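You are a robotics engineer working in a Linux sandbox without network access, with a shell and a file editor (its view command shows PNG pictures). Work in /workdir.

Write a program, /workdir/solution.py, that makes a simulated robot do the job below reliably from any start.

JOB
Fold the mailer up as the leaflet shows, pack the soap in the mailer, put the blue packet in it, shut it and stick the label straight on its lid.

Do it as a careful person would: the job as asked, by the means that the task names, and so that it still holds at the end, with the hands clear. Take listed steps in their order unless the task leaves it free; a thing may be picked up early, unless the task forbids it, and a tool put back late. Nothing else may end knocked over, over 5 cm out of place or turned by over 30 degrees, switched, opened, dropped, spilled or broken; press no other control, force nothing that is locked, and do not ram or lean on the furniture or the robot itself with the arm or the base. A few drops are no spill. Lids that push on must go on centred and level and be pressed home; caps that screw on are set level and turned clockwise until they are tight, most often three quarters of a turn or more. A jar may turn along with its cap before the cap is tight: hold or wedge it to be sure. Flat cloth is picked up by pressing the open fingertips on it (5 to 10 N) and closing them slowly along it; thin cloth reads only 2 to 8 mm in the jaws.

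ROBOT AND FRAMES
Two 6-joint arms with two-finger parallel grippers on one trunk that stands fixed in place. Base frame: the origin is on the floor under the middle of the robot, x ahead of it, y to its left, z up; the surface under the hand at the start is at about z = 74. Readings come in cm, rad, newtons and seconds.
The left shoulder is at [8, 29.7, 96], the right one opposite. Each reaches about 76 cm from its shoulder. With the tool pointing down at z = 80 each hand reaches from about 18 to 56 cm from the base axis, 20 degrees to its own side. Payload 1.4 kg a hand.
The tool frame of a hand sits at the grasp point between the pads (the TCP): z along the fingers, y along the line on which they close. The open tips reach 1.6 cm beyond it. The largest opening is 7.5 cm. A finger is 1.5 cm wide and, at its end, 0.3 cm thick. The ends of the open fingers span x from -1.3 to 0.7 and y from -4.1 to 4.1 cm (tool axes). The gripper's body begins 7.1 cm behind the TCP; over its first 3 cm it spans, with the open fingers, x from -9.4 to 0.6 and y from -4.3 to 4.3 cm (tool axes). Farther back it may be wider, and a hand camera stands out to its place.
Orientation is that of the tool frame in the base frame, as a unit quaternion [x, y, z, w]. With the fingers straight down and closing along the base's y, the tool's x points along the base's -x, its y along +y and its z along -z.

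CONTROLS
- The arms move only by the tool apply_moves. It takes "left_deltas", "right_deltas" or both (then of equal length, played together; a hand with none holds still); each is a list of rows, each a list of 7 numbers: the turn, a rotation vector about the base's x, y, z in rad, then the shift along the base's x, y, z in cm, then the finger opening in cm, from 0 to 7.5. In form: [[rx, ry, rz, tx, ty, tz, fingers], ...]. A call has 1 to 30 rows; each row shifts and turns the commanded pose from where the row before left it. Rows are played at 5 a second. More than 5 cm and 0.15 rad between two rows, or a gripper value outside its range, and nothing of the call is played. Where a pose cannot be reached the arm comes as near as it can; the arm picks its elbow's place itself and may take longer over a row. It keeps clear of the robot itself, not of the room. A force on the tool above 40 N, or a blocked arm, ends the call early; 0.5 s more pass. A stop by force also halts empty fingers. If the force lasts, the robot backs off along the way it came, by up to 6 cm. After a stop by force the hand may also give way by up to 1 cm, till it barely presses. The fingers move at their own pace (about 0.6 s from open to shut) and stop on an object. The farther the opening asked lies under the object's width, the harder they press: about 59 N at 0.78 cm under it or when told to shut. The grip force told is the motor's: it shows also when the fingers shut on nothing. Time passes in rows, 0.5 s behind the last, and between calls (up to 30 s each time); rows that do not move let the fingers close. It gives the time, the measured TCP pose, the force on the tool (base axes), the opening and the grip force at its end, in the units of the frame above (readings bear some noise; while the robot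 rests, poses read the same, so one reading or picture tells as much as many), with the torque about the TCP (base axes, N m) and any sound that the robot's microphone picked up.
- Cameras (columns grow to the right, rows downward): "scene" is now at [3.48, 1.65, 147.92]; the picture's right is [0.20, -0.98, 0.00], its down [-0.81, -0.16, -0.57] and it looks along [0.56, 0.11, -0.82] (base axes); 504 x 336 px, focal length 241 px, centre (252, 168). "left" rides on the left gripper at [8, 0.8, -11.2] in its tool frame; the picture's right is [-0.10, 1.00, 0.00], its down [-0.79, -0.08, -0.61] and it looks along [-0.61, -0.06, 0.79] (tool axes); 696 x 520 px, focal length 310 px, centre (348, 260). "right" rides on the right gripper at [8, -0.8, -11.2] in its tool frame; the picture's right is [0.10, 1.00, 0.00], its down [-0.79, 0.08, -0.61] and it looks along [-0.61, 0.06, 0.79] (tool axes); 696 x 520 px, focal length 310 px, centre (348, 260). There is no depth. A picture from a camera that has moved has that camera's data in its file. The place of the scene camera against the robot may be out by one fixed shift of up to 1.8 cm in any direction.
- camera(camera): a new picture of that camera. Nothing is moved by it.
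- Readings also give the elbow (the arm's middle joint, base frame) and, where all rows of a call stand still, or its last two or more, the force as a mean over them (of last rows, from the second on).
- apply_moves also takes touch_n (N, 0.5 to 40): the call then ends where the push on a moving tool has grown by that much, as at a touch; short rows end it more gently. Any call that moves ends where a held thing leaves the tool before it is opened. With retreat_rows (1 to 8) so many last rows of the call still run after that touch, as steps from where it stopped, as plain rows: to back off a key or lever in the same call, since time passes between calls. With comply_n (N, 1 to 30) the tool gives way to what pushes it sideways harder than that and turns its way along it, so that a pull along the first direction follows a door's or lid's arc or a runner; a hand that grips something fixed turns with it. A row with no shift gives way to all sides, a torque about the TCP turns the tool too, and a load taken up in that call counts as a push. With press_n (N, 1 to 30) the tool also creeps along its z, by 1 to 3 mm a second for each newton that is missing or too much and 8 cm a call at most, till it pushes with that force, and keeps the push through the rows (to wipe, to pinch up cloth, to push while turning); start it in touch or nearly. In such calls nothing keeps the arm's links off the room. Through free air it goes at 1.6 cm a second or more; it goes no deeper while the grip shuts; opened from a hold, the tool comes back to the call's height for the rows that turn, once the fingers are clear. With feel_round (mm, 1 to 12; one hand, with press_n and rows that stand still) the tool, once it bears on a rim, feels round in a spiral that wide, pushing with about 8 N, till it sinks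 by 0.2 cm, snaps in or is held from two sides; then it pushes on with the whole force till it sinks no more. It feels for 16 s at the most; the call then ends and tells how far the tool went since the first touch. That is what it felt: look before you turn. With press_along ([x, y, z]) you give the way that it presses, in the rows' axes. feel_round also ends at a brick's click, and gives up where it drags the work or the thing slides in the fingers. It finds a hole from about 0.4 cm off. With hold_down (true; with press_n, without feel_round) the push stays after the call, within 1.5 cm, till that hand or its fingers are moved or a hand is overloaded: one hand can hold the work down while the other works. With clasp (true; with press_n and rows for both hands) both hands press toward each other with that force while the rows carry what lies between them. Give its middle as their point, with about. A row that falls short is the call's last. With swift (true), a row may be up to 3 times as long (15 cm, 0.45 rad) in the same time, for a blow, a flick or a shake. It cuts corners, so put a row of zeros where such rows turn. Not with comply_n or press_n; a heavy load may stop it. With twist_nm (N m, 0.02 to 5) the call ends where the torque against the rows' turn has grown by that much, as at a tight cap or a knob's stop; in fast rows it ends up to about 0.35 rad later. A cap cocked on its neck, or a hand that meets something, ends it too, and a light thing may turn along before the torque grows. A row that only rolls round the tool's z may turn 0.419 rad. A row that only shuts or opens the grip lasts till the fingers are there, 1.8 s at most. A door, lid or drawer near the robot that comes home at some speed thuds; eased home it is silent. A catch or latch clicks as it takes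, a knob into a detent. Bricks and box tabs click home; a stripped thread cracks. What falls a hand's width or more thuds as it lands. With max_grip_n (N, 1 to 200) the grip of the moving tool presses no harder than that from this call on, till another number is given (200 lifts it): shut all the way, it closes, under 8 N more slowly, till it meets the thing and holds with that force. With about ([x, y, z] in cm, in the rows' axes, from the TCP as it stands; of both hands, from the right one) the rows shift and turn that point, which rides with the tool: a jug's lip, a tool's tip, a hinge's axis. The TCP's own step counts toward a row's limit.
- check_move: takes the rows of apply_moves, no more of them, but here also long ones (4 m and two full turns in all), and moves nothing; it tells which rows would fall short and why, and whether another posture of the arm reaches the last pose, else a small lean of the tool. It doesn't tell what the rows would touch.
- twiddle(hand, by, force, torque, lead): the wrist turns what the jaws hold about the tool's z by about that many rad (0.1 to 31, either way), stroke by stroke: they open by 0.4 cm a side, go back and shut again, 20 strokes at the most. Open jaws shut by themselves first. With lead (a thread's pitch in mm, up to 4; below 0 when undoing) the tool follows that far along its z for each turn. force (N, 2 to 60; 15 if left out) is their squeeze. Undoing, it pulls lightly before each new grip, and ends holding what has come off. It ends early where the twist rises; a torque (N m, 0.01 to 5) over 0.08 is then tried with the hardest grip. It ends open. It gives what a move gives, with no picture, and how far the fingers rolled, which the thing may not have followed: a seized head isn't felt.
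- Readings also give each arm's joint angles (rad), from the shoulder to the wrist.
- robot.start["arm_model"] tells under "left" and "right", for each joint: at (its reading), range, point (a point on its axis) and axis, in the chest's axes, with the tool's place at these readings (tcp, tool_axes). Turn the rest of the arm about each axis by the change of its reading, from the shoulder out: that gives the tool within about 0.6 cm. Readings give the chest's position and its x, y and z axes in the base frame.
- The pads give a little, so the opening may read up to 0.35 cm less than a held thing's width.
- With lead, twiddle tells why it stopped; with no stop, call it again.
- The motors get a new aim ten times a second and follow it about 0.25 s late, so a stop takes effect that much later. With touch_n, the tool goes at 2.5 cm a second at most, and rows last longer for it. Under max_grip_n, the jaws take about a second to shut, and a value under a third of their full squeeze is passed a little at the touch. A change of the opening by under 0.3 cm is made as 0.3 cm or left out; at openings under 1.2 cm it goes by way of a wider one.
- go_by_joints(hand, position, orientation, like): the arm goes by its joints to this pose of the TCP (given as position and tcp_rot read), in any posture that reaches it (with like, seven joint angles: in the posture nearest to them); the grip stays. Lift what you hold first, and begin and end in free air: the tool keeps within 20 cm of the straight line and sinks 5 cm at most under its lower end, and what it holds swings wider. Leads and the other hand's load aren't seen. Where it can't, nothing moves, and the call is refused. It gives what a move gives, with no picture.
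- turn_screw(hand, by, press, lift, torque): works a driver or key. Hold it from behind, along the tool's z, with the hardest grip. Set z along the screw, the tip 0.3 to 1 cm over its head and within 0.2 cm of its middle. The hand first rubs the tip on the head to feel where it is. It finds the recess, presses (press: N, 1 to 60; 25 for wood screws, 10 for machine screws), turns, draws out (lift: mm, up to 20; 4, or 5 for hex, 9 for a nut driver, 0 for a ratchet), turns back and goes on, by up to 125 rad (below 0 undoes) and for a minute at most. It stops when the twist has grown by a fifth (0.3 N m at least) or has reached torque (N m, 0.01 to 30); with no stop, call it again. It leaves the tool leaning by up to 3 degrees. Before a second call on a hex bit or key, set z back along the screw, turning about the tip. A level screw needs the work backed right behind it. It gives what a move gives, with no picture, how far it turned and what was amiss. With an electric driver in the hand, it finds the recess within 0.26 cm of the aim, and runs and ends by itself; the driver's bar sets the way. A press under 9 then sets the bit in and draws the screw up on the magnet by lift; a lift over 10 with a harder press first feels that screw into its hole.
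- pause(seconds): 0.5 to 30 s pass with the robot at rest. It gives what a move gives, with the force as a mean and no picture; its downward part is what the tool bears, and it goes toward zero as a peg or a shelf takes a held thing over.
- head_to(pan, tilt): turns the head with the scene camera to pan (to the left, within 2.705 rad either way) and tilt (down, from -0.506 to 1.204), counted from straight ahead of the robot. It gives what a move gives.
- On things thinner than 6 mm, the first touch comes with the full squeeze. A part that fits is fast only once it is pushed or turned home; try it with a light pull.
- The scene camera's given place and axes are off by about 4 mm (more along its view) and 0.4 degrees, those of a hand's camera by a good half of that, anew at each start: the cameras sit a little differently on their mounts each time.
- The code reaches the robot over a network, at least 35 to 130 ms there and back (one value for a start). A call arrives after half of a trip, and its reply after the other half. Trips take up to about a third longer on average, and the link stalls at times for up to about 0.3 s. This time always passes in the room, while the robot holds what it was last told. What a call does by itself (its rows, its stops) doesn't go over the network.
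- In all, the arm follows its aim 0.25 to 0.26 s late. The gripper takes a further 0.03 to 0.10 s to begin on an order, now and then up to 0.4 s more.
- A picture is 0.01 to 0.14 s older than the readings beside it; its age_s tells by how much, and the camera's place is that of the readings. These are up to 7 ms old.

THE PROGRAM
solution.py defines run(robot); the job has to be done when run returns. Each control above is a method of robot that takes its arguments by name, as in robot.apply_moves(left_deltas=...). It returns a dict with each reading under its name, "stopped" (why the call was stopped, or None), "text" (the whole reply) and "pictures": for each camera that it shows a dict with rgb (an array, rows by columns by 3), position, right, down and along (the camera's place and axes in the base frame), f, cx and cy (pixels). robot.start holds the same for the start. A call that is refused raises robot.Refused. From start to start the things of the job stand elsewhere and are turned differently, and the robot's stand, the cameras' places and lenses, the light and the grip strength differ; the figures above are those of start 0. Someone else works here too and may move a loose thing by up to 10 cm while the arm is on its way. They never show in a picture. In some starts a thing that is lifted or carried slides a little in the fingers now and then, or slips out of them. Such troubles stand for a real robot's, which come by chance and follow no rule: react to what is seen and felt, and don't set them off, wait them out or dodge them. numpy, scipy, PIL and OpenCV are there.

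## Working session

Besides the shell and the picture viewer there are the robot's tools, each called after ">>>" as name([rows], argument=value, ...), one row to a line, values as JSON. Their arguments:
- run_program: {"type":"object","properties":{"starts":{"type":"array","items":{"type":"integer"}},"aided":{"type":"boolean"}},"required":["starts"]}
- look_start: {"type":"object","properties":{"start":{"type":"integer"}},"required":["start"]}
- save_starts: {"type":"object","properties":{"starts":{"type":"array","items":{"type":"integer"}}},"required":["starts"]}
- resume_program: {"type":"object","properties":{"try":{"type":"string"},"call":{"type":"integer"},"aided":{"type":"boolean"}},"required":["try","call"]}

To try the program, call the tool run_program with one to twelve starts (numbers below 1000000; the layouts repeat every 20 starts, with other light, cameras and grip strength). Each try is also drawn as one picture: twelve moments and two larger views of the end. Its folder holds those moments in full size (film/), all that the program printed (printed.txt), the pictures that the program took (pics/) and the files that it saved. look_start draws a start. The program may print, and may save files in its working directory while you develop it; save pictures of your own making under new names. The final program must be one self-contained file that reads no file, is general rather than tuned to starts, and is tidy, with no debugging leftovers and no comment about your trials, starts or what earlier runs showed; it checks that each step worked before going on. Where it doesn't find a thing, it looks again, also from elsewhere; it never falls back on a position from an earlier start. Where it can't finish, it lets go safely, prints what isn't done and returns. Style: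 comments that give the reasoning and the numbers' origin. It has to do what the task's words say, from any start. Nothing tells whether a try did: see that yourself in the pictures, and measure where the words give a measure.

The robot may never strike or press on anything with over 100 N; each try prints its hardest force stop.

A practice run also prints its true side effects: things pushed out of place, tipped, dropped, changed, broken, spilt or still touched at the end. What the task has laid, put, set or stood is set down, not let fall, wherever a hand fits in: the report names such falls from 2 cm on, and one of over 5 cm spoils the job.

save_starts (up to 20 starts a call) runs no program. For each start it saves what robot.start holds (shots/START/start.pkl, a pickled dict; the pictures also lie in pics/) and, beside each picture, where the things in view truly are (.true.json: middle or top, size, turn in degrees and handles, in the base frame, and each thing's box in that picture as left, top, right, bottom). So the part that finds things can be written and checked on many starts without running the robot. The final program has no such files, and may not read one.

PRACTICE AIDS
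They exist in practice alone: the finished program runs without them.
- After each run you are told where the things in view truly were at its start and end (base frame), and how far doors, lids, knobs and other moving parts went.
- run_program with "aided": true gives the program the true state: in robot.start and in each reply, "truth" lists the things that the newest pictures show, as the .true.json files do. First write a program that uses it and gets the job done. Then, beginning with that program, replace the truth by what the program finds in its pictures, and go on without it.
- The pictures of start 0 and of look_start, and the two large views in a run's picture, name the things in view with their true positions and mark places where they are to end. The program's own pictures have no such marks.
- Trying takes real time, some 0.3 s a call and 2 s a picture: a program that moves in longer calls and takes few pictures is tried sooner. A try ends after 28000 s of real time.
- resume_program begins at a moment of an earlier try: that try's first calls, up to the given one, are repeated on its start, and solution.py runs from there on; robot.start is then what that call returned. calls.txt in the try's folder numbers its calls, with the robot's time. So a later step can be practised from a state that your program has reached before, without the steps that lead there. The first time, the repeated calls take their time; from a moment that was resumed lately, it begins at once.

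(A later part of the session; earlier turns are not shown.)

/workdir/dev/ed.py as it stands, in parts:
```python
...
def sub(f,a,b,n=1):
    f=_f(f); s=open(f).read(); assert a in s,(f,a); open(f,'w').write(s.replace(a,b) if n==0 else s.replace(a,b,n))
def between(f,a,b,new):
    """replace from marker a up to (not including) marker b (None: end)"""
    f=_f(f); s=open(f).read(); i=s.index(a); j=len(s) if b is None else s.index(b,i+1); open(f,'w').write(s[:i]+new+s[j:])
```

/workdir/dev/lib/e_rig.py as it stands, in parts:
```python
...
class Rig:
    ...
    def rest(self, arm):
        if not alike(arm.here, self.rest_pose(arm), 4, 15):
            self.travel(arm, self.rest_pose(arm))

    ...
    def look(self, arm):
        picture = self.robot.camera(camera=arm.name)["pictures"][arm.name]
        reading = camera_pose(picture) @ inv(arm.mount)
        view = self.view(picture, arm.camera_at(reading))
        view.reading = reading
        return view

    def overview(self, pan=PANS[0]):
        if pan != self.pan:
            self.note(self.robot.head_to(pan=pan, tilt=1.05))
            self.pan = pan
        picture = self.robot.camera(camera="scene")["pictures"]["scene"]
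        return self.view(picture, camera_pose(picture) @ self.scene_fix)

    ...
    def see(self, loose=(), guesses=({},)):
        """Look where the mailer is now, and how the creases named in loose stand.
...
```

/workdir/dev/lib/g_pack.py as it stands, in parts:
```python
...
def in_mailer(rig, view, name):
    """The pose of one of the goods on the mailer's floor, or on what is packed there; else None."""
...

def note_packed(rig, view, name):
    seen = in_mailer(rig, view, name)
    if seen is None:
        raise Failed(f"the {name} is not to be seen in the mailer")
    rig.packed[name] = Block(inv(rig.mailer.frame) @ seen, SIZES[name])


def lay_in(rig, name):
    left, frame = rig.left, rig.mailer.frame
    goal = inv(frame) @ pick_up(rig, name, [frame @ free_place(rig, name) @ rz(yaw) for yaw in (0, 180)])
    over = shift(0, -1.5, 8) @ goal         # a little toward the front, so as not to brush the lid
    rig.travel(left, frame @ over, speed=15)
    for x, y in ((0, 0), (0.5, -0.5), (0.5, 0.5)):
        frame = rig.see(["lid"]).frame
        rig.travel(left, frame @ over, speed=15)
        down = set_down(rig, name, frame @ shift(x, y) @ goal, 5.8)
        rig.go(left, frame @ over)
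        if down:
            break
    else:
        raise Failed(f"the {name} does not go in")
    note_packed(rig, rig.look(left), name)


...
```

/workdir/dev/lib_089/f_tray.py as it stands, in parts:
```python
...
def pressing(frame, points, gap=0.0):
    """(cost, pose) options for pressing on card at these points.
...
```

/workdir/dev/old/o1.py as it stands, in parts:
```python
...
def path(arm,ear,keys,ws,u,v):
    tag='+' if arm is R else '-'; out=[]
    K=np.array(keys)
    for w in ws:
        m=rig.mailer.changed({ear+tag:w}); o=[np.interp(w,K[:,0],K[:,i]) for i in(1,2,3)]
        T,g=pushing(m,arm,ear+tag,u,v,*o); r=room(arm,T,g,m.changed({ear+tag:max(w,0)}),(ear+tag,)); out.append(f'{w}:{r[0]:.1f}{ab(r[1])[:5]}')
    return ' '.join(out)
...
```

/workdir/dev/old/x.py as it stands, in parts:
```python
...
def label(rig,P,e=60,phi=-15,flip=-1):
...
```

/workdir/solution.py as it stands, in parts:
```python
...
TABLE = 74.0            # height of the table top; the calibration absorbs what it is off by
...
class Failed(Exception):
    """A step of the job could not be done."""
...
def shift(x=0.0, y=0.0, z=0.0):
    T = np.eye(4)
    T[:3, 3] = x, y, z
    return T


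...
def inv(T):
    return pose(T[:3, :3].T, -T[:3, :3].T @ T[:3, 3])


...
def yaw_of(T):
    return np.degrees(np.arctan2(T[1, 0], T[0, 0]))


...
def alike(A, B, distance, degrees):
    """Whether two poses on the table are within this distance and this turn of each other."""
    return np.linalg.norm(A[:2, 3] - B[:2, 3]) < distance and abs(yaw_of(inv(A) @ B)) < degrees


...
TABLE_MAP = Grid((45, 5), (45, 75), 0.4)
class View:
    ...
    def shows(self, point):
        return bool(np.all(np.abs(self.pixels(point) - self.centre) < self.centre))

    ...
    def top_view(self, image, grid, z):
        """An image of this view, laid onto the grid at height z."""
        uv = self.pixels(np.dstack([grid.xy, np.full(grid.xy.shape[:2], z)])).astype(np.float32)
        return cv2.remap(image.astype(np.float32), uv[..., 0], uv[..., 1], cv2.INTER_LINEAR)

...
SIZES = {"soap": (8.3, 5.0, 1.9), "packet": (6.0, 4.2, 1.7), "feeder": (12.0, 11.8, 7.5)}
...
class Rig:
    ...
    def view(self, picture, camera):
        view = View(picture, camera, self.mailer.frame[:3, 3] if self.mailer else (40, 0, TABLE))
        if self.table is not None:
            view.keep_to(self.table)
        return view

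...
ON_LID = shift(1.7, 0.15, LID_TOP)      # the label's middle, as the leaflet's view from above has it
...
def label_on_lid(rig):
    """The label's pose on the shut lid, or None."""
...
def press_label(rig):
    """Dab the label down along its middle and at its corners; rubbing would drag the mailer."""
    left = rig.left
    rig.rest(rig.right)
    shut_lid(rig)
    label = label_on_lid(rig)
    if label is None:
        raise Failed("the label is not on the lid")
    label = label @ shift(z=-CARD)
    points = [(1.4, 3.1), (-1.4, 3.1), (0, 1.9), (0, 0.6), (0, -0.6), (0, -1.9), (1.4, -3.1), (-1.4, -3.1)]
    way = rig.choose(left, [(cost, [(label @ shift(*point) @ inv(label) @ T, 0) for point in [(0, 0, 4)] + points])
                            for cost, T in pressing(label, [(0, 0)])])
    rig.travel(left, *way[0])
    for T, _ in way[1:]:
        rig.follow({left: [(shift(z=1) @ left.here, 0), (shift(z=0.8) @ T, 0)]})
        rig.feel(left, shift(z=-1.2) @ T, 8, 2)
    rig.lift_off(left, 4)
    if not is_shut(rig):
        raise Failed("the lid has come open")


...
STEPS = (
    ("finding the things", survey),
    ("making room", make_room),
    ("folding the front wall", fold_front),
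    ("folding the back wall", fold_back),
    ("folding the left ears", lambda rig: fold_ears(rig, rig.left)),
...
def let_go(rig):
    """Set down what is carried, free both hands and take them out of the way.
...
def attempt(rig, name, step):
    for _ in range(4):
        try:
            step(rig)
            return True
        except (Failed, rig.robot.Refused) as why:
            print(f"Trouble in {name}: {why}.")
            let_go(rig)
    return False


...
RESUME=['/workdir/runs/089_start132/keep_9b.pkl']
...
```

```bash
cd /workdir && python3 - <<'E'
import sys; sys.path.insert(0,'dev')
from ed import *
sub('g_',"""def note_packed(rig, view, name):
    seen = in_mailer(rig, view, name)
    if seen is None:
""","""def note_packed(rig, name):
    seen = in_mailer(rig, rig.look(rig.left), name)
    if seen is None:
        rig.rest(rig.left)
        rig.see(["lid"])
        seen = in_mailer(rig, rig.overview(), name)
    if seen is None:
""")
sub('g_',"note_packed(rig, rig.look(left), name)","note_packed(rig, name)")
sub('g_',"""        rig.see(["lid"])
        note_packed(rig, rig.overview(), name)
""","""        note_packed(rig, name)
""")
E
sed -i '/view.score = score/d' dev/lib/d_things.py; cat dev/lib/a_geom.py dev/lib/b_mailer.py
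```

```text
import re
from functools import cached_property
from itertools import product

import cv2
import numpy as np
from scipy.ndimage import map_coordinates
from scipy.optimize import least_squares
from scipy.sparse.csgraph import dijkstra
from scipy.spatial.distance import cdist
from scipy.spatial.transform import Rotation

TABLE = 74.0            # height of the table top; the calibration absorbs what it is off by
UP = np.array([0.0, 0.0, 1.0])


class Failed(Exception):
    """A step of the job could not be done."""


# --------------------------------------------------------------------------- geometry
# Poses are 4 x 4 matrices, lengths are in cm and angles in degrees (joints: rad).

def shift(x=0.0, y=0.0, z=0.0):
    T = np.eye(4)
    T[:3, 3] = x, y, z
    return T


def turn(axis, degrees):
    """A turn about coordinate axis 0, 1 or 2."""
    c, s = np.cos(np.radians(degrees)), np.sin(np.radians(degrees))
    i, j = (axis + 1) % 3, (axis + 2) % 3
    T = np.eye(4)
    T[i, i], T[i, j], T[j, i], T[j, j] = c, -s, s, c
    return T


def rx(degrees):
    return turn(0, degrees)


def ry(degrees):
    return turn(1, degrees)


def rz(degrees):
    return turn(2, degrees)


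def pose(rotation, position):
    T = shift(*position)
    T[:3, :3] = rotation
    return T


def twist(v):
    """The pose given by a shift and a rotation vector in degrees."""
    return pose(cv2.Rodrigues(np.radians(np.asarray(v[3:6], float)))[0], v[:3])


def inv(T):
    return pose(T[:3, :3].T, -T[:3, :3].T @ T[:3, 3])


def at(T, points):
    return np.asarray(points, float) @ T[:3, :3].T + T[:3, 3]


def step_between(A, B):
    """Shift and rotation vector (rad) from pose A to pose B, in the outer axes."""
    return B[:3, 3] - A[:3, 3], Rotation.from_matrix(B[:3, :3] @ A[:3, :3].T).as_rotvec()


def blend(A, B, t):
    d, w = step_between(A, B)
    return pose(cv2.Rodrigues(w * t)[0] @ A[:3, :3], A[:3, 3] + d * t)


def on_table(x, y, yaw):
    return shift(x, y, TABLE) @ rz(yaw)


def yaw_of(T):
    return np.degrees(np.arctan2(T[1, 0], T[0, 0]))


def wrap(degrees, period=360):
    return (degrees + period / 2) % period - period / 2


def alike(A, B, distance, degrees):
    """Whether two poses on the table are within this distance and this turn of each other."""
    return np.linalg.norm(A[:2, 3] - B[:2, 3]) < distance and abs(yaw_of(inv(A) @ B)) < degrees


def as_balls(points):
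    """Points as balls (x, y, z, radius) of no size."""
    return np.c_[points, np.zeros(len(points))]


def unit(v):
    v = np.asarray(v, float)
    return v / np.maximum(np.linalg.norm(v, axis=-1, keepdims=True), 1e-9)


DOWN = ry(180)          # fingers down, hand camera toward the robot
TIP = 1.6               # the fingertips' reach beyond the TCP
FINGERTIP = TIP * UP
NO_LOAD = np.zeros((0, 3))


# --------------------------------------------------------------------------- the arms

class Arm:
    """Kinematics of one arm, and the difference between its readings and the truth.

    The link lengths and joint ranges are those of robot.start["arm_model"].
    """

    UPPER, FORE, FORE_BEND, WRIST = 26.4, 25.224, 0.2402, 7.4
    HAND = np.array([4.4, 0.0, 16.63])
    LOW = np.array([-2.583, -1.536, 0.36, -1.536, 0.035, -2.059])    # elbow: short of straight
    HIGH = np.array([3.019, 2.059, 3.054, 1.536, 3.107, 2.059])
    # Likely size of each error: six joint zeros (degrees), the foot's place (cm), and the
    # camera's shift (cm) and turn (degrees) on its mount.
    SPREAD = np.array([1.2, 0.4, 0.5, 3, 3, 3, 1.0, 1.0, 0.4, 0.3, 0.3, 0.5, 0.2, 0.2, 0.2])
    SAG = np.radians(0.4)   # the wrist gives about this much under a level hand's weight

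    def __init__(self, name, start):
        self.name = name
        self.side = 1 if name == "left" else -1
        self.foot = np.array([6.0, 30.0 * self.side, 96.0])
        self.error = np.zeros(15)
        self.end = "-" if name == "left" else "+"       # the end of the mailer on its side
        self.anchor = None                      # while it is at work: the frame that it works in
        self.load = NO_LOAD                     # points round what it carries, in the tool's frame
        self.take_reading(start)
        self.command = self.reading.copy()      # the commanded pose, as the robot counts it
        self.gap_command = min(self.gap, 7.5)
        self.mount = inv(self.reading) @ camera_pose(start["pictures"][name])

    def take_reading(self, reply):
        rotation = Rotation.from_quat(reply[self.name + "_tcp_rot"]).as_matrix()
        self.reading = pose(rotation, reply[self.name + "_position"])
        self.force = np.array(reply[self.name + "_ft_force"], float)
        self.gap = float(reply[self.name + "_finger_gap"])

    def frames(self, q):
        """Poses of the shoulder, elbow, the two wrist joints and the TCP."""
        d = np.degrees(q)
        bend = np.degrees(self.FORE_BEND)
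        shoulder = shift(*self.foot) @ rz(-self.side * d[0]) @ shift(x=2.0)
        elbow = shoulder @ ry(d[1]) @ shift(z=self.UPPER)
        wrist = elbow @ ry(d[2] - bend) @ shift(z=self.FORE)
        knuckle = wrist @ ry(d[3] + bend) @ shift(z=self.WRIST)
        tcp = knuckle @ rx(self.side * (90 - d[4])) @ rz(-self.side * d[5]) @ shift(*self.HAND)
        return shoulder, elbow, wrist, knuckle, tcp

    def joints(self, T):
        """Inverse kinematics, elbow up. Beyond reach, the elbow angle falls out of range."""
        R = T[:3, :3]
        knuckle = T[:3, 3] - R @ self.HAND - self.foot
        yaw = np.arctan2(knuckle[1], knuckle[0])
        out = np.array([np.cos(yaw), np.sin(yaw), 0.0])
        pitch = (np.arctan2(R[:, 2] @ out, R[2, 2]) + 0.5) % (2 * np.pi) - 0.5
        swing = np.arcsin(np.clip(R[1, 2] * out[0] - R[0, 2] * out[1], -1, 1))
        axis = np.cos(pitch) * out - np.sin(pitch) * UP
        roll = np.arctan2(R[:, 1] @ axis, R[:, 0] @ axis)
        r = knuckle @ out - 2.0 - self.WRIST * np.sin(pitch)
        h = knuckle[2] - self.WRIST * np.cos(pitch)
        c = (r * r + h * h - self.UPPER ** 2 - self.FORE ** 2) / (2 * self.UPPER * self.FORE)
        bend = np.arccos(np.clip(c, -1, 1)) - max(c - 1, 0)
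        lift = np.arctan2(r, h) - np.arctan2(self.FORE * np.sin(bend),
                                             self.UPPER + self.FORE * np.cos(bend))
        elbow = bend + self.FORE_BEND
        return np.array([-self.side * yaw, lift, elbow, pitch - lift - elbow,
                         np.pi / 2 + self.side * swing, self.side * roll])

    def joint_errors(self, q, error):
        pitch = q[1] + q[2] + q[3]
        sag = [0, 0, 0, np.sin(pitch), -0.5 * np.cos(pitch) * np.cos(q[4]), 0]
        return np.radians(error[:6]) + self.SAG * np.array(sag)

    def to_true(self, reading, error=None):
        error = self.error if error is None else error
        q = self.joints(reading)
        return shift(*error[6:9]) @ self.frames(q + self.joint_errors(q, error))[-1]

    def motor_joints(self, T):
        """The joint readings at which the tool truly has pose T."""
        q = self.joints(shift(*-self.error[6:9]) @ T)
        return q - self.joint_errors(q, self.error)

    def to_reading(self, T):
        return self.frames(self.motor_joints(T))[-1]

    def camera_at(self, reading, error=None):
        error = self.error if error is None else error
        return self.to_true(reading, error) @ self.mount @ twist(error[9:])

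    def slack(self, T):
        """How far (rad) the tightest joint is from its end with the tool at T."""
        q = self.motor_joints(T)
        return min((q - self.LOW).min(), (self.HIGH - q).min())

    @property
    def here(self):
        return self.to_true(self.reading)

    @property
    def aim(self):
        return self.to_true(self.command)


def camera_pose(picture):
    return pose(np.array([picture["right"], picture["down"], picture["along"]]).T,
                picture["position"])


# --------------------------------------------------------------------------- the mailer
# Mailer frame: origin on the table under the middle of the floor panel, x along its length,
# y toward the lid. The outlines were measured on a top view of the flat blank.

CARD = 0.3
WALL_Y, LID_Y, TUCK_Y, TUCK_END = 5.15, 10.45, 20.42, 25.05
EAR_X, SIDE_X, RIM_X, INNER_X, INNER_END, WING_X = 8.98, 9.33, 14.62, 15.31, 20.36, 8.18


def _panels():
    """name -> (parent, hinge frame whose x is the crease, outline on the flat blank)."""
    def both(half):
        return half + [(-x, y) for x, y in half[::-1]]

    def hinge(x, y, yaw):
        return shift(x, y, CARD / 2) @ rz(yaw)

    panels = {
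        "floor": (None, None, both([(SIDE_X, -WALL_Y), (SIDE_X, WALL_Y)])),
        "front": ("floor", hinge(0, -WALL_Y, 180),
                  both([(0.5, -9.45), (1.05, -10.4), (EAR_X, -10.4), (EAR_X, -WALL_Y)])),
        "back": ("floor", hinge(0, WALL_Y, 0), both([(EAR_X, WALL_Y), (EAR_X, LID_Y)])),
        "lid": ("back", hinge(0, LID_Y, 0), both([(WING_X, LID_Y), (WING_X, TUCK_Y)])),
        "tuck": ("lid", hinge(0, TUCK_Y, 0),
                 both([(7.75, TUCK_Y), (7.7, 23.47), (7.05, 24.46), (6.09, TUCK_END)])),
    }
    ear = [(EAR_X, 5.42), (13.4, 5.42), (13.7, 5.75), (13.7, 8.63), (11.2, 10.08), (EAR_X, 10.23)]
    wing = [(WING_X, 10.65), (9.56, 11.04), (11.06, 12.44), (12.57, 14.82), (12.57, 18.19),
            (WING_X, 19.74)]
    for s, tag in ((1, "+"), (-1, "-")):
        for name, parent, x, outline in (
                ("front ear", "front", EAR_X, [(x, -y) for x, y in ear[::-1]]),
                ("back ear", "back", EAR_X, ear),
                ("wing", "lid", WING_X, wing),
                ("side", "floor", SIDE_X, [(SIDE_X, -5.3), (RIM_X, -5.3), (RIM_X, 5.3), (SIDE_X, 5.3)]),
                ("rim", "side" + tag, RIM_X,
                 [(RIM_X, -4.9), (INNER_X, -4.87), (INNER_X, 4.87), (RIM_X, 4.9)]),
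                ("inner", "rim" + tag, INNER_X,
                 [(INNER_X, -4.87), (INNER_END, -4.59), (INNER_END, 4.59), (INNER_X, 4.87)])):
            panels[name + tag] = (parent, hinge(s * x, 0, -90 * s),
                                  [(s * u, v) for u, v in outline][::s])
    return {name: (parent, frame, np.array(outline))
            for name, (parent, frame, outline) in panels.items()}


PANELS = _panels()


class Mailer:
    """Where the mailer lies, how far each crease is folded, and how far it is rocked back."""

    def __init__(self, x, y, yaw):
        self.state = dict.fromkeys(PANELS, 0.0)
        self.state.update(x=x, y=y, yaw=yaw, rock=0.0)

    def __getitem__(self, key):
        return self.state[key]

    def changed(self, changes):
        other = Mailer(0, 0, 0)
        other.state = {**self.state, **changes}
        return other

    def moved(self, frame):
        return self.changed(dict(x=frame[0, 3], y=frame[1, 3], yaw=yaw_of(frame)))

    @property
    def frame(self):
        return on_table(self["x"], self["y"], self["yaw"])

    def placements(self):
        """For each panel, the pose that takes flat-blank coordinates to the room."""
        placed = {}
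        for name, (parent, hinge, _) in PANELS.items():
            if parent is None:
                placed[name] = self.frame @ shift(y=WALL_Y) @ rx(-max(self["rock"], 0)) @ shift(y=-WALL_Y)
            elif self[name]:
                placed[name] = placed[parent] @ hinge @ rx(self[name]) @ inv(hinge)
            else:
                placed[name] = placed[parent]
        return placed

    def balls(self):
        """Points along all its edges."""
        points = np.vstack([at(T, np.vstack([EDGE_SAMPLES[name][0][::4], facing(PANELS[name][2], T, T)]))
                            for name, T in self.placements().items()])
        return as_balls(points)


def folded(angles):
    """The panels' placements in the mailer's own frame, with the given creases folded."""
    return {name: shift(z=-TABLE) @ T for name, T in Mailer(0, 0, 0).changed(angles).placements().items()}
```

```bash
cd /workdir && cat dev/lib/*.py > /tmp/clean.py; python3 - <<'E'
import ast,re,collections
src=open('/tmp/clean.py').read(); t=ast.parse(src)
uses=collections.Counter()
for n in ast.walk(t):
    if isinstance(n,ast.Name) and isinstance(n.ctx,ast.Load): uses[n.id]+=1
    if isinstance(n,ast.Attribute) and isinstance(n.ctx,ast.Load): uses[n.attr]+=1
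defs=[]
for n in ast.walk(t):
    if isinstance(n,(ast.FunctionDef,ast.ClassDef)): defs.append(n.name)
    if isinstance(n,ast.Name) and isinstance(n.ctx,ast.Store): defs.append(n.id)
    if isinstance(n,ast.Attribute) and isinstance(n.ctx,ast.Store): defs.append(n.attr)
    if isinstance(n,ast.alias): defs.append(n.asname or n.name)
print('unused',sorted({d for d in defs if not uses[d]}))
for f in ast.walk(t):
    if isinstance(f,ast.FunctionDef):
        ld={n.id for n in ast.walk(f) if isinstance(n,ast.Name) and isinstance(n.ctx,ast.Load)}
        st={n.id for n in ast.walk(f) if isinstance(n,ast.Name) and isinstance(n.ctx,ast.Store)}|{a.arg for a in f.args.args}
        if st-ld-{'_','self'}: print(f.name,st-ld-{'_','self'})
import builtins
known=set(defs)|set(dir(builtins))|{a.arg for a in ast.walk(t) if isinstance(a,ast.arg)}|{'why'}
print('undefined',{n.id for n in ast.walk(t) if isinstance(n,ast.Name)}-known)
print('long',[(i+1,len(l)) for i,l in enumerate(src.split('\n')) if len(l)>120])
print(len(src.split('\n')), re.findall(r'.*(?:truth|pickle|open\(|start \d|trial).*',src))
E
```

```text
unused ['_', '__getitem__', '__init__', 'run', 'shows']
keep_to {'mask'}
undefined set()
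long [(728, 123), (1383, 123)]
2490 ['    """Kinematics of one arm, and the difference between its readings and the truth.']
```

```bash
cd /workdir; grep -n "shows" /tmp/clean.py; sed -n '728p;1383p' /tmp/clean.py; grep -n "def keep_to" -A8 /tmp/clean.py; grep -n "def shows" -B1 -A8 dev/lib/c_vision.py
```

```text
374:    def shows(self, point):
542:    """How much more card than table shows within the mailer's shape, in square cm."""
547:    """Card that shows outside the mailer's shape and table that shows inside it, as a share of it."""
2106:    """A lid that has not caught springs back to 55 degrees, which shows only from the side."""
        votes = view.top_view((view.pale | view.dark) * np.sign(view.light - limit), TABLE_MAP, TABLE + SIZES["feeder"][2])
        options = [(cost, [(shift(z=0.3) @ frame @ T, 0) for frame in frames]) for cost, T in pressing(np.eye(4), nearest)]
393:    def keep_to(self, outline):
394-        """Take no notice of what is not over the table: the room's floor has the colour of card."""
395-        pixels = np.dstack(np.indices(self.card.shape)[::-1])
396-        top, high = (cv2.remap(TABLE_MAP.draw(outline), TABLE_MAP.cells(self.on_level(pixels, TABLE + z)),
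397-                               None, cv2.INTER_NEAREST) > 0 for z in (0, 8))
398-        self.card &= top
399-        for mask in (self.blue, self.dark, self.pale):
400-            mask &= top | high
401-
59-
60:    def shows(self, point):
61-        return bool(np.all(np.abs(self.pixels(point) - self.centre) < self.centre))
62-
63-    def on_level(self, pixels, z):
64-        """Where the rays through these pixels meet the level plane at height z."""
65-        flat = (np.asarray(pixels, float) - self.centre) / self.f
66-        rays = np.concatenate([flat, np.ones_like(flat[..., :1])], -1) @ self.camera[:3, :3].T
67-        return self.camera[:3, 3] + rays * (z - self.camera[2, 3]) / np.minimum(rays[..., 2:], -1e-3)
68-
```

```bash
cd /workdir && python3 - <<'E'
import sys; sys.path.insert(0,'dev')
from ed import *
between('c_',"    def shows(","    def on_level","")
sub('d_t',"""        votes = view.top_view((view.pale | view.dark) * np.sign(view.light - limit), TABLE_MAP, TABLE + SIZES["feeder"][2])
""","""        shades = (view.pale | view.dark) * np.sign(view.light - limit)
        votes = view.top_view(shades, TABLE_MAP, TABLE + SIZES["feeder"][2])
""")
sub('f_',"""        options = [(cost, [(shift(z=0.3) @ frame @ T, 0) for frame in frames]) for cost, T in pressing(np.eye(4), nearest)]
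""","""        options = [(cost, [(shift(z=0.3) @ frame @ T, 0) for frame in frames])
                   for cost, T in pressing(np.eye(4), nearest)]
""")
sub('a_',"import re\n",'''"""Fold a mailer from its flat blank, pack the soap and the blue packet in it, shut it and label it.

The order is the leaflet's: front and back wall, ears, double side walls, the lid's wings and tuck
flap, lid, label. The flat blank first serves as a target to calibrate arms and cameras. From then
on a model of its panels is fitted to pictures before and after each step, so the hands work on the
mailer as it truly lies, and a step that has not worked is noticed and done again (see STEPS).
"""
import re
''')
sub('h_',"""        except (Failed, rig.robot.Refused) as why:
            print(f"Trouble in {name}: {why}.")
            let_go(rig)
    return False
""","""        except (Failed, rig.robot.Refused, ValueError, cv2.error) as why:    # the last two: nothing to fit to
            print(f"Trouble in {name}: {why}.")
        try:
            let_go(rig)
        except rig.robot.Refused as why:
            print(f"The hands could not be freed: {why}.")
    return False
""")
sub('g_',"""    label = label_on_lid(rig)
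    if label is None or not alike(label, rig.mailer.frame @ ON_LID, 1.5, 6):
        raise Failed("the label does not lie straight on the lid")
""","""    label = label_on_lid(rig)
    if label is None or not alike(label, rig.mailer.frame @ ON_LID, 1.5, 6):
        raise Failed("the label does not lie straight on the lid")
    off = inv(rig.mailer.frame @ ON_LID) @ label
    print(f"The label lies {np.hypot(*off[:2, 3]):.1f} cm from its place, turned by {abs(yaw_of(off)):.1f} degrees.")
""")
E
cat > dev/final.sh <<'E'
#!/bin/bash
cd /workdir; cat dev/lib/*.py | python3 -c "import sys; open('solution.py','w').write(sys.stdin.read().rstrip()+'\n')"; python3 -c "import solution"; wc -l solution.py; md5sum solution.py
E
chmod +x dev/final.sh; grep -n "def see_walls" -B1 dev/lib/f_tray.py | head -3; dev/final.sh; grep -c "RESUME\|DEBUG" solution.py; cp -r dev/lib dev/lib_094
```

```text
202-
203:def see_walls(rig):
2500 solution.py
784715518eb460e590511658077eb6eb  solution.py
0
```

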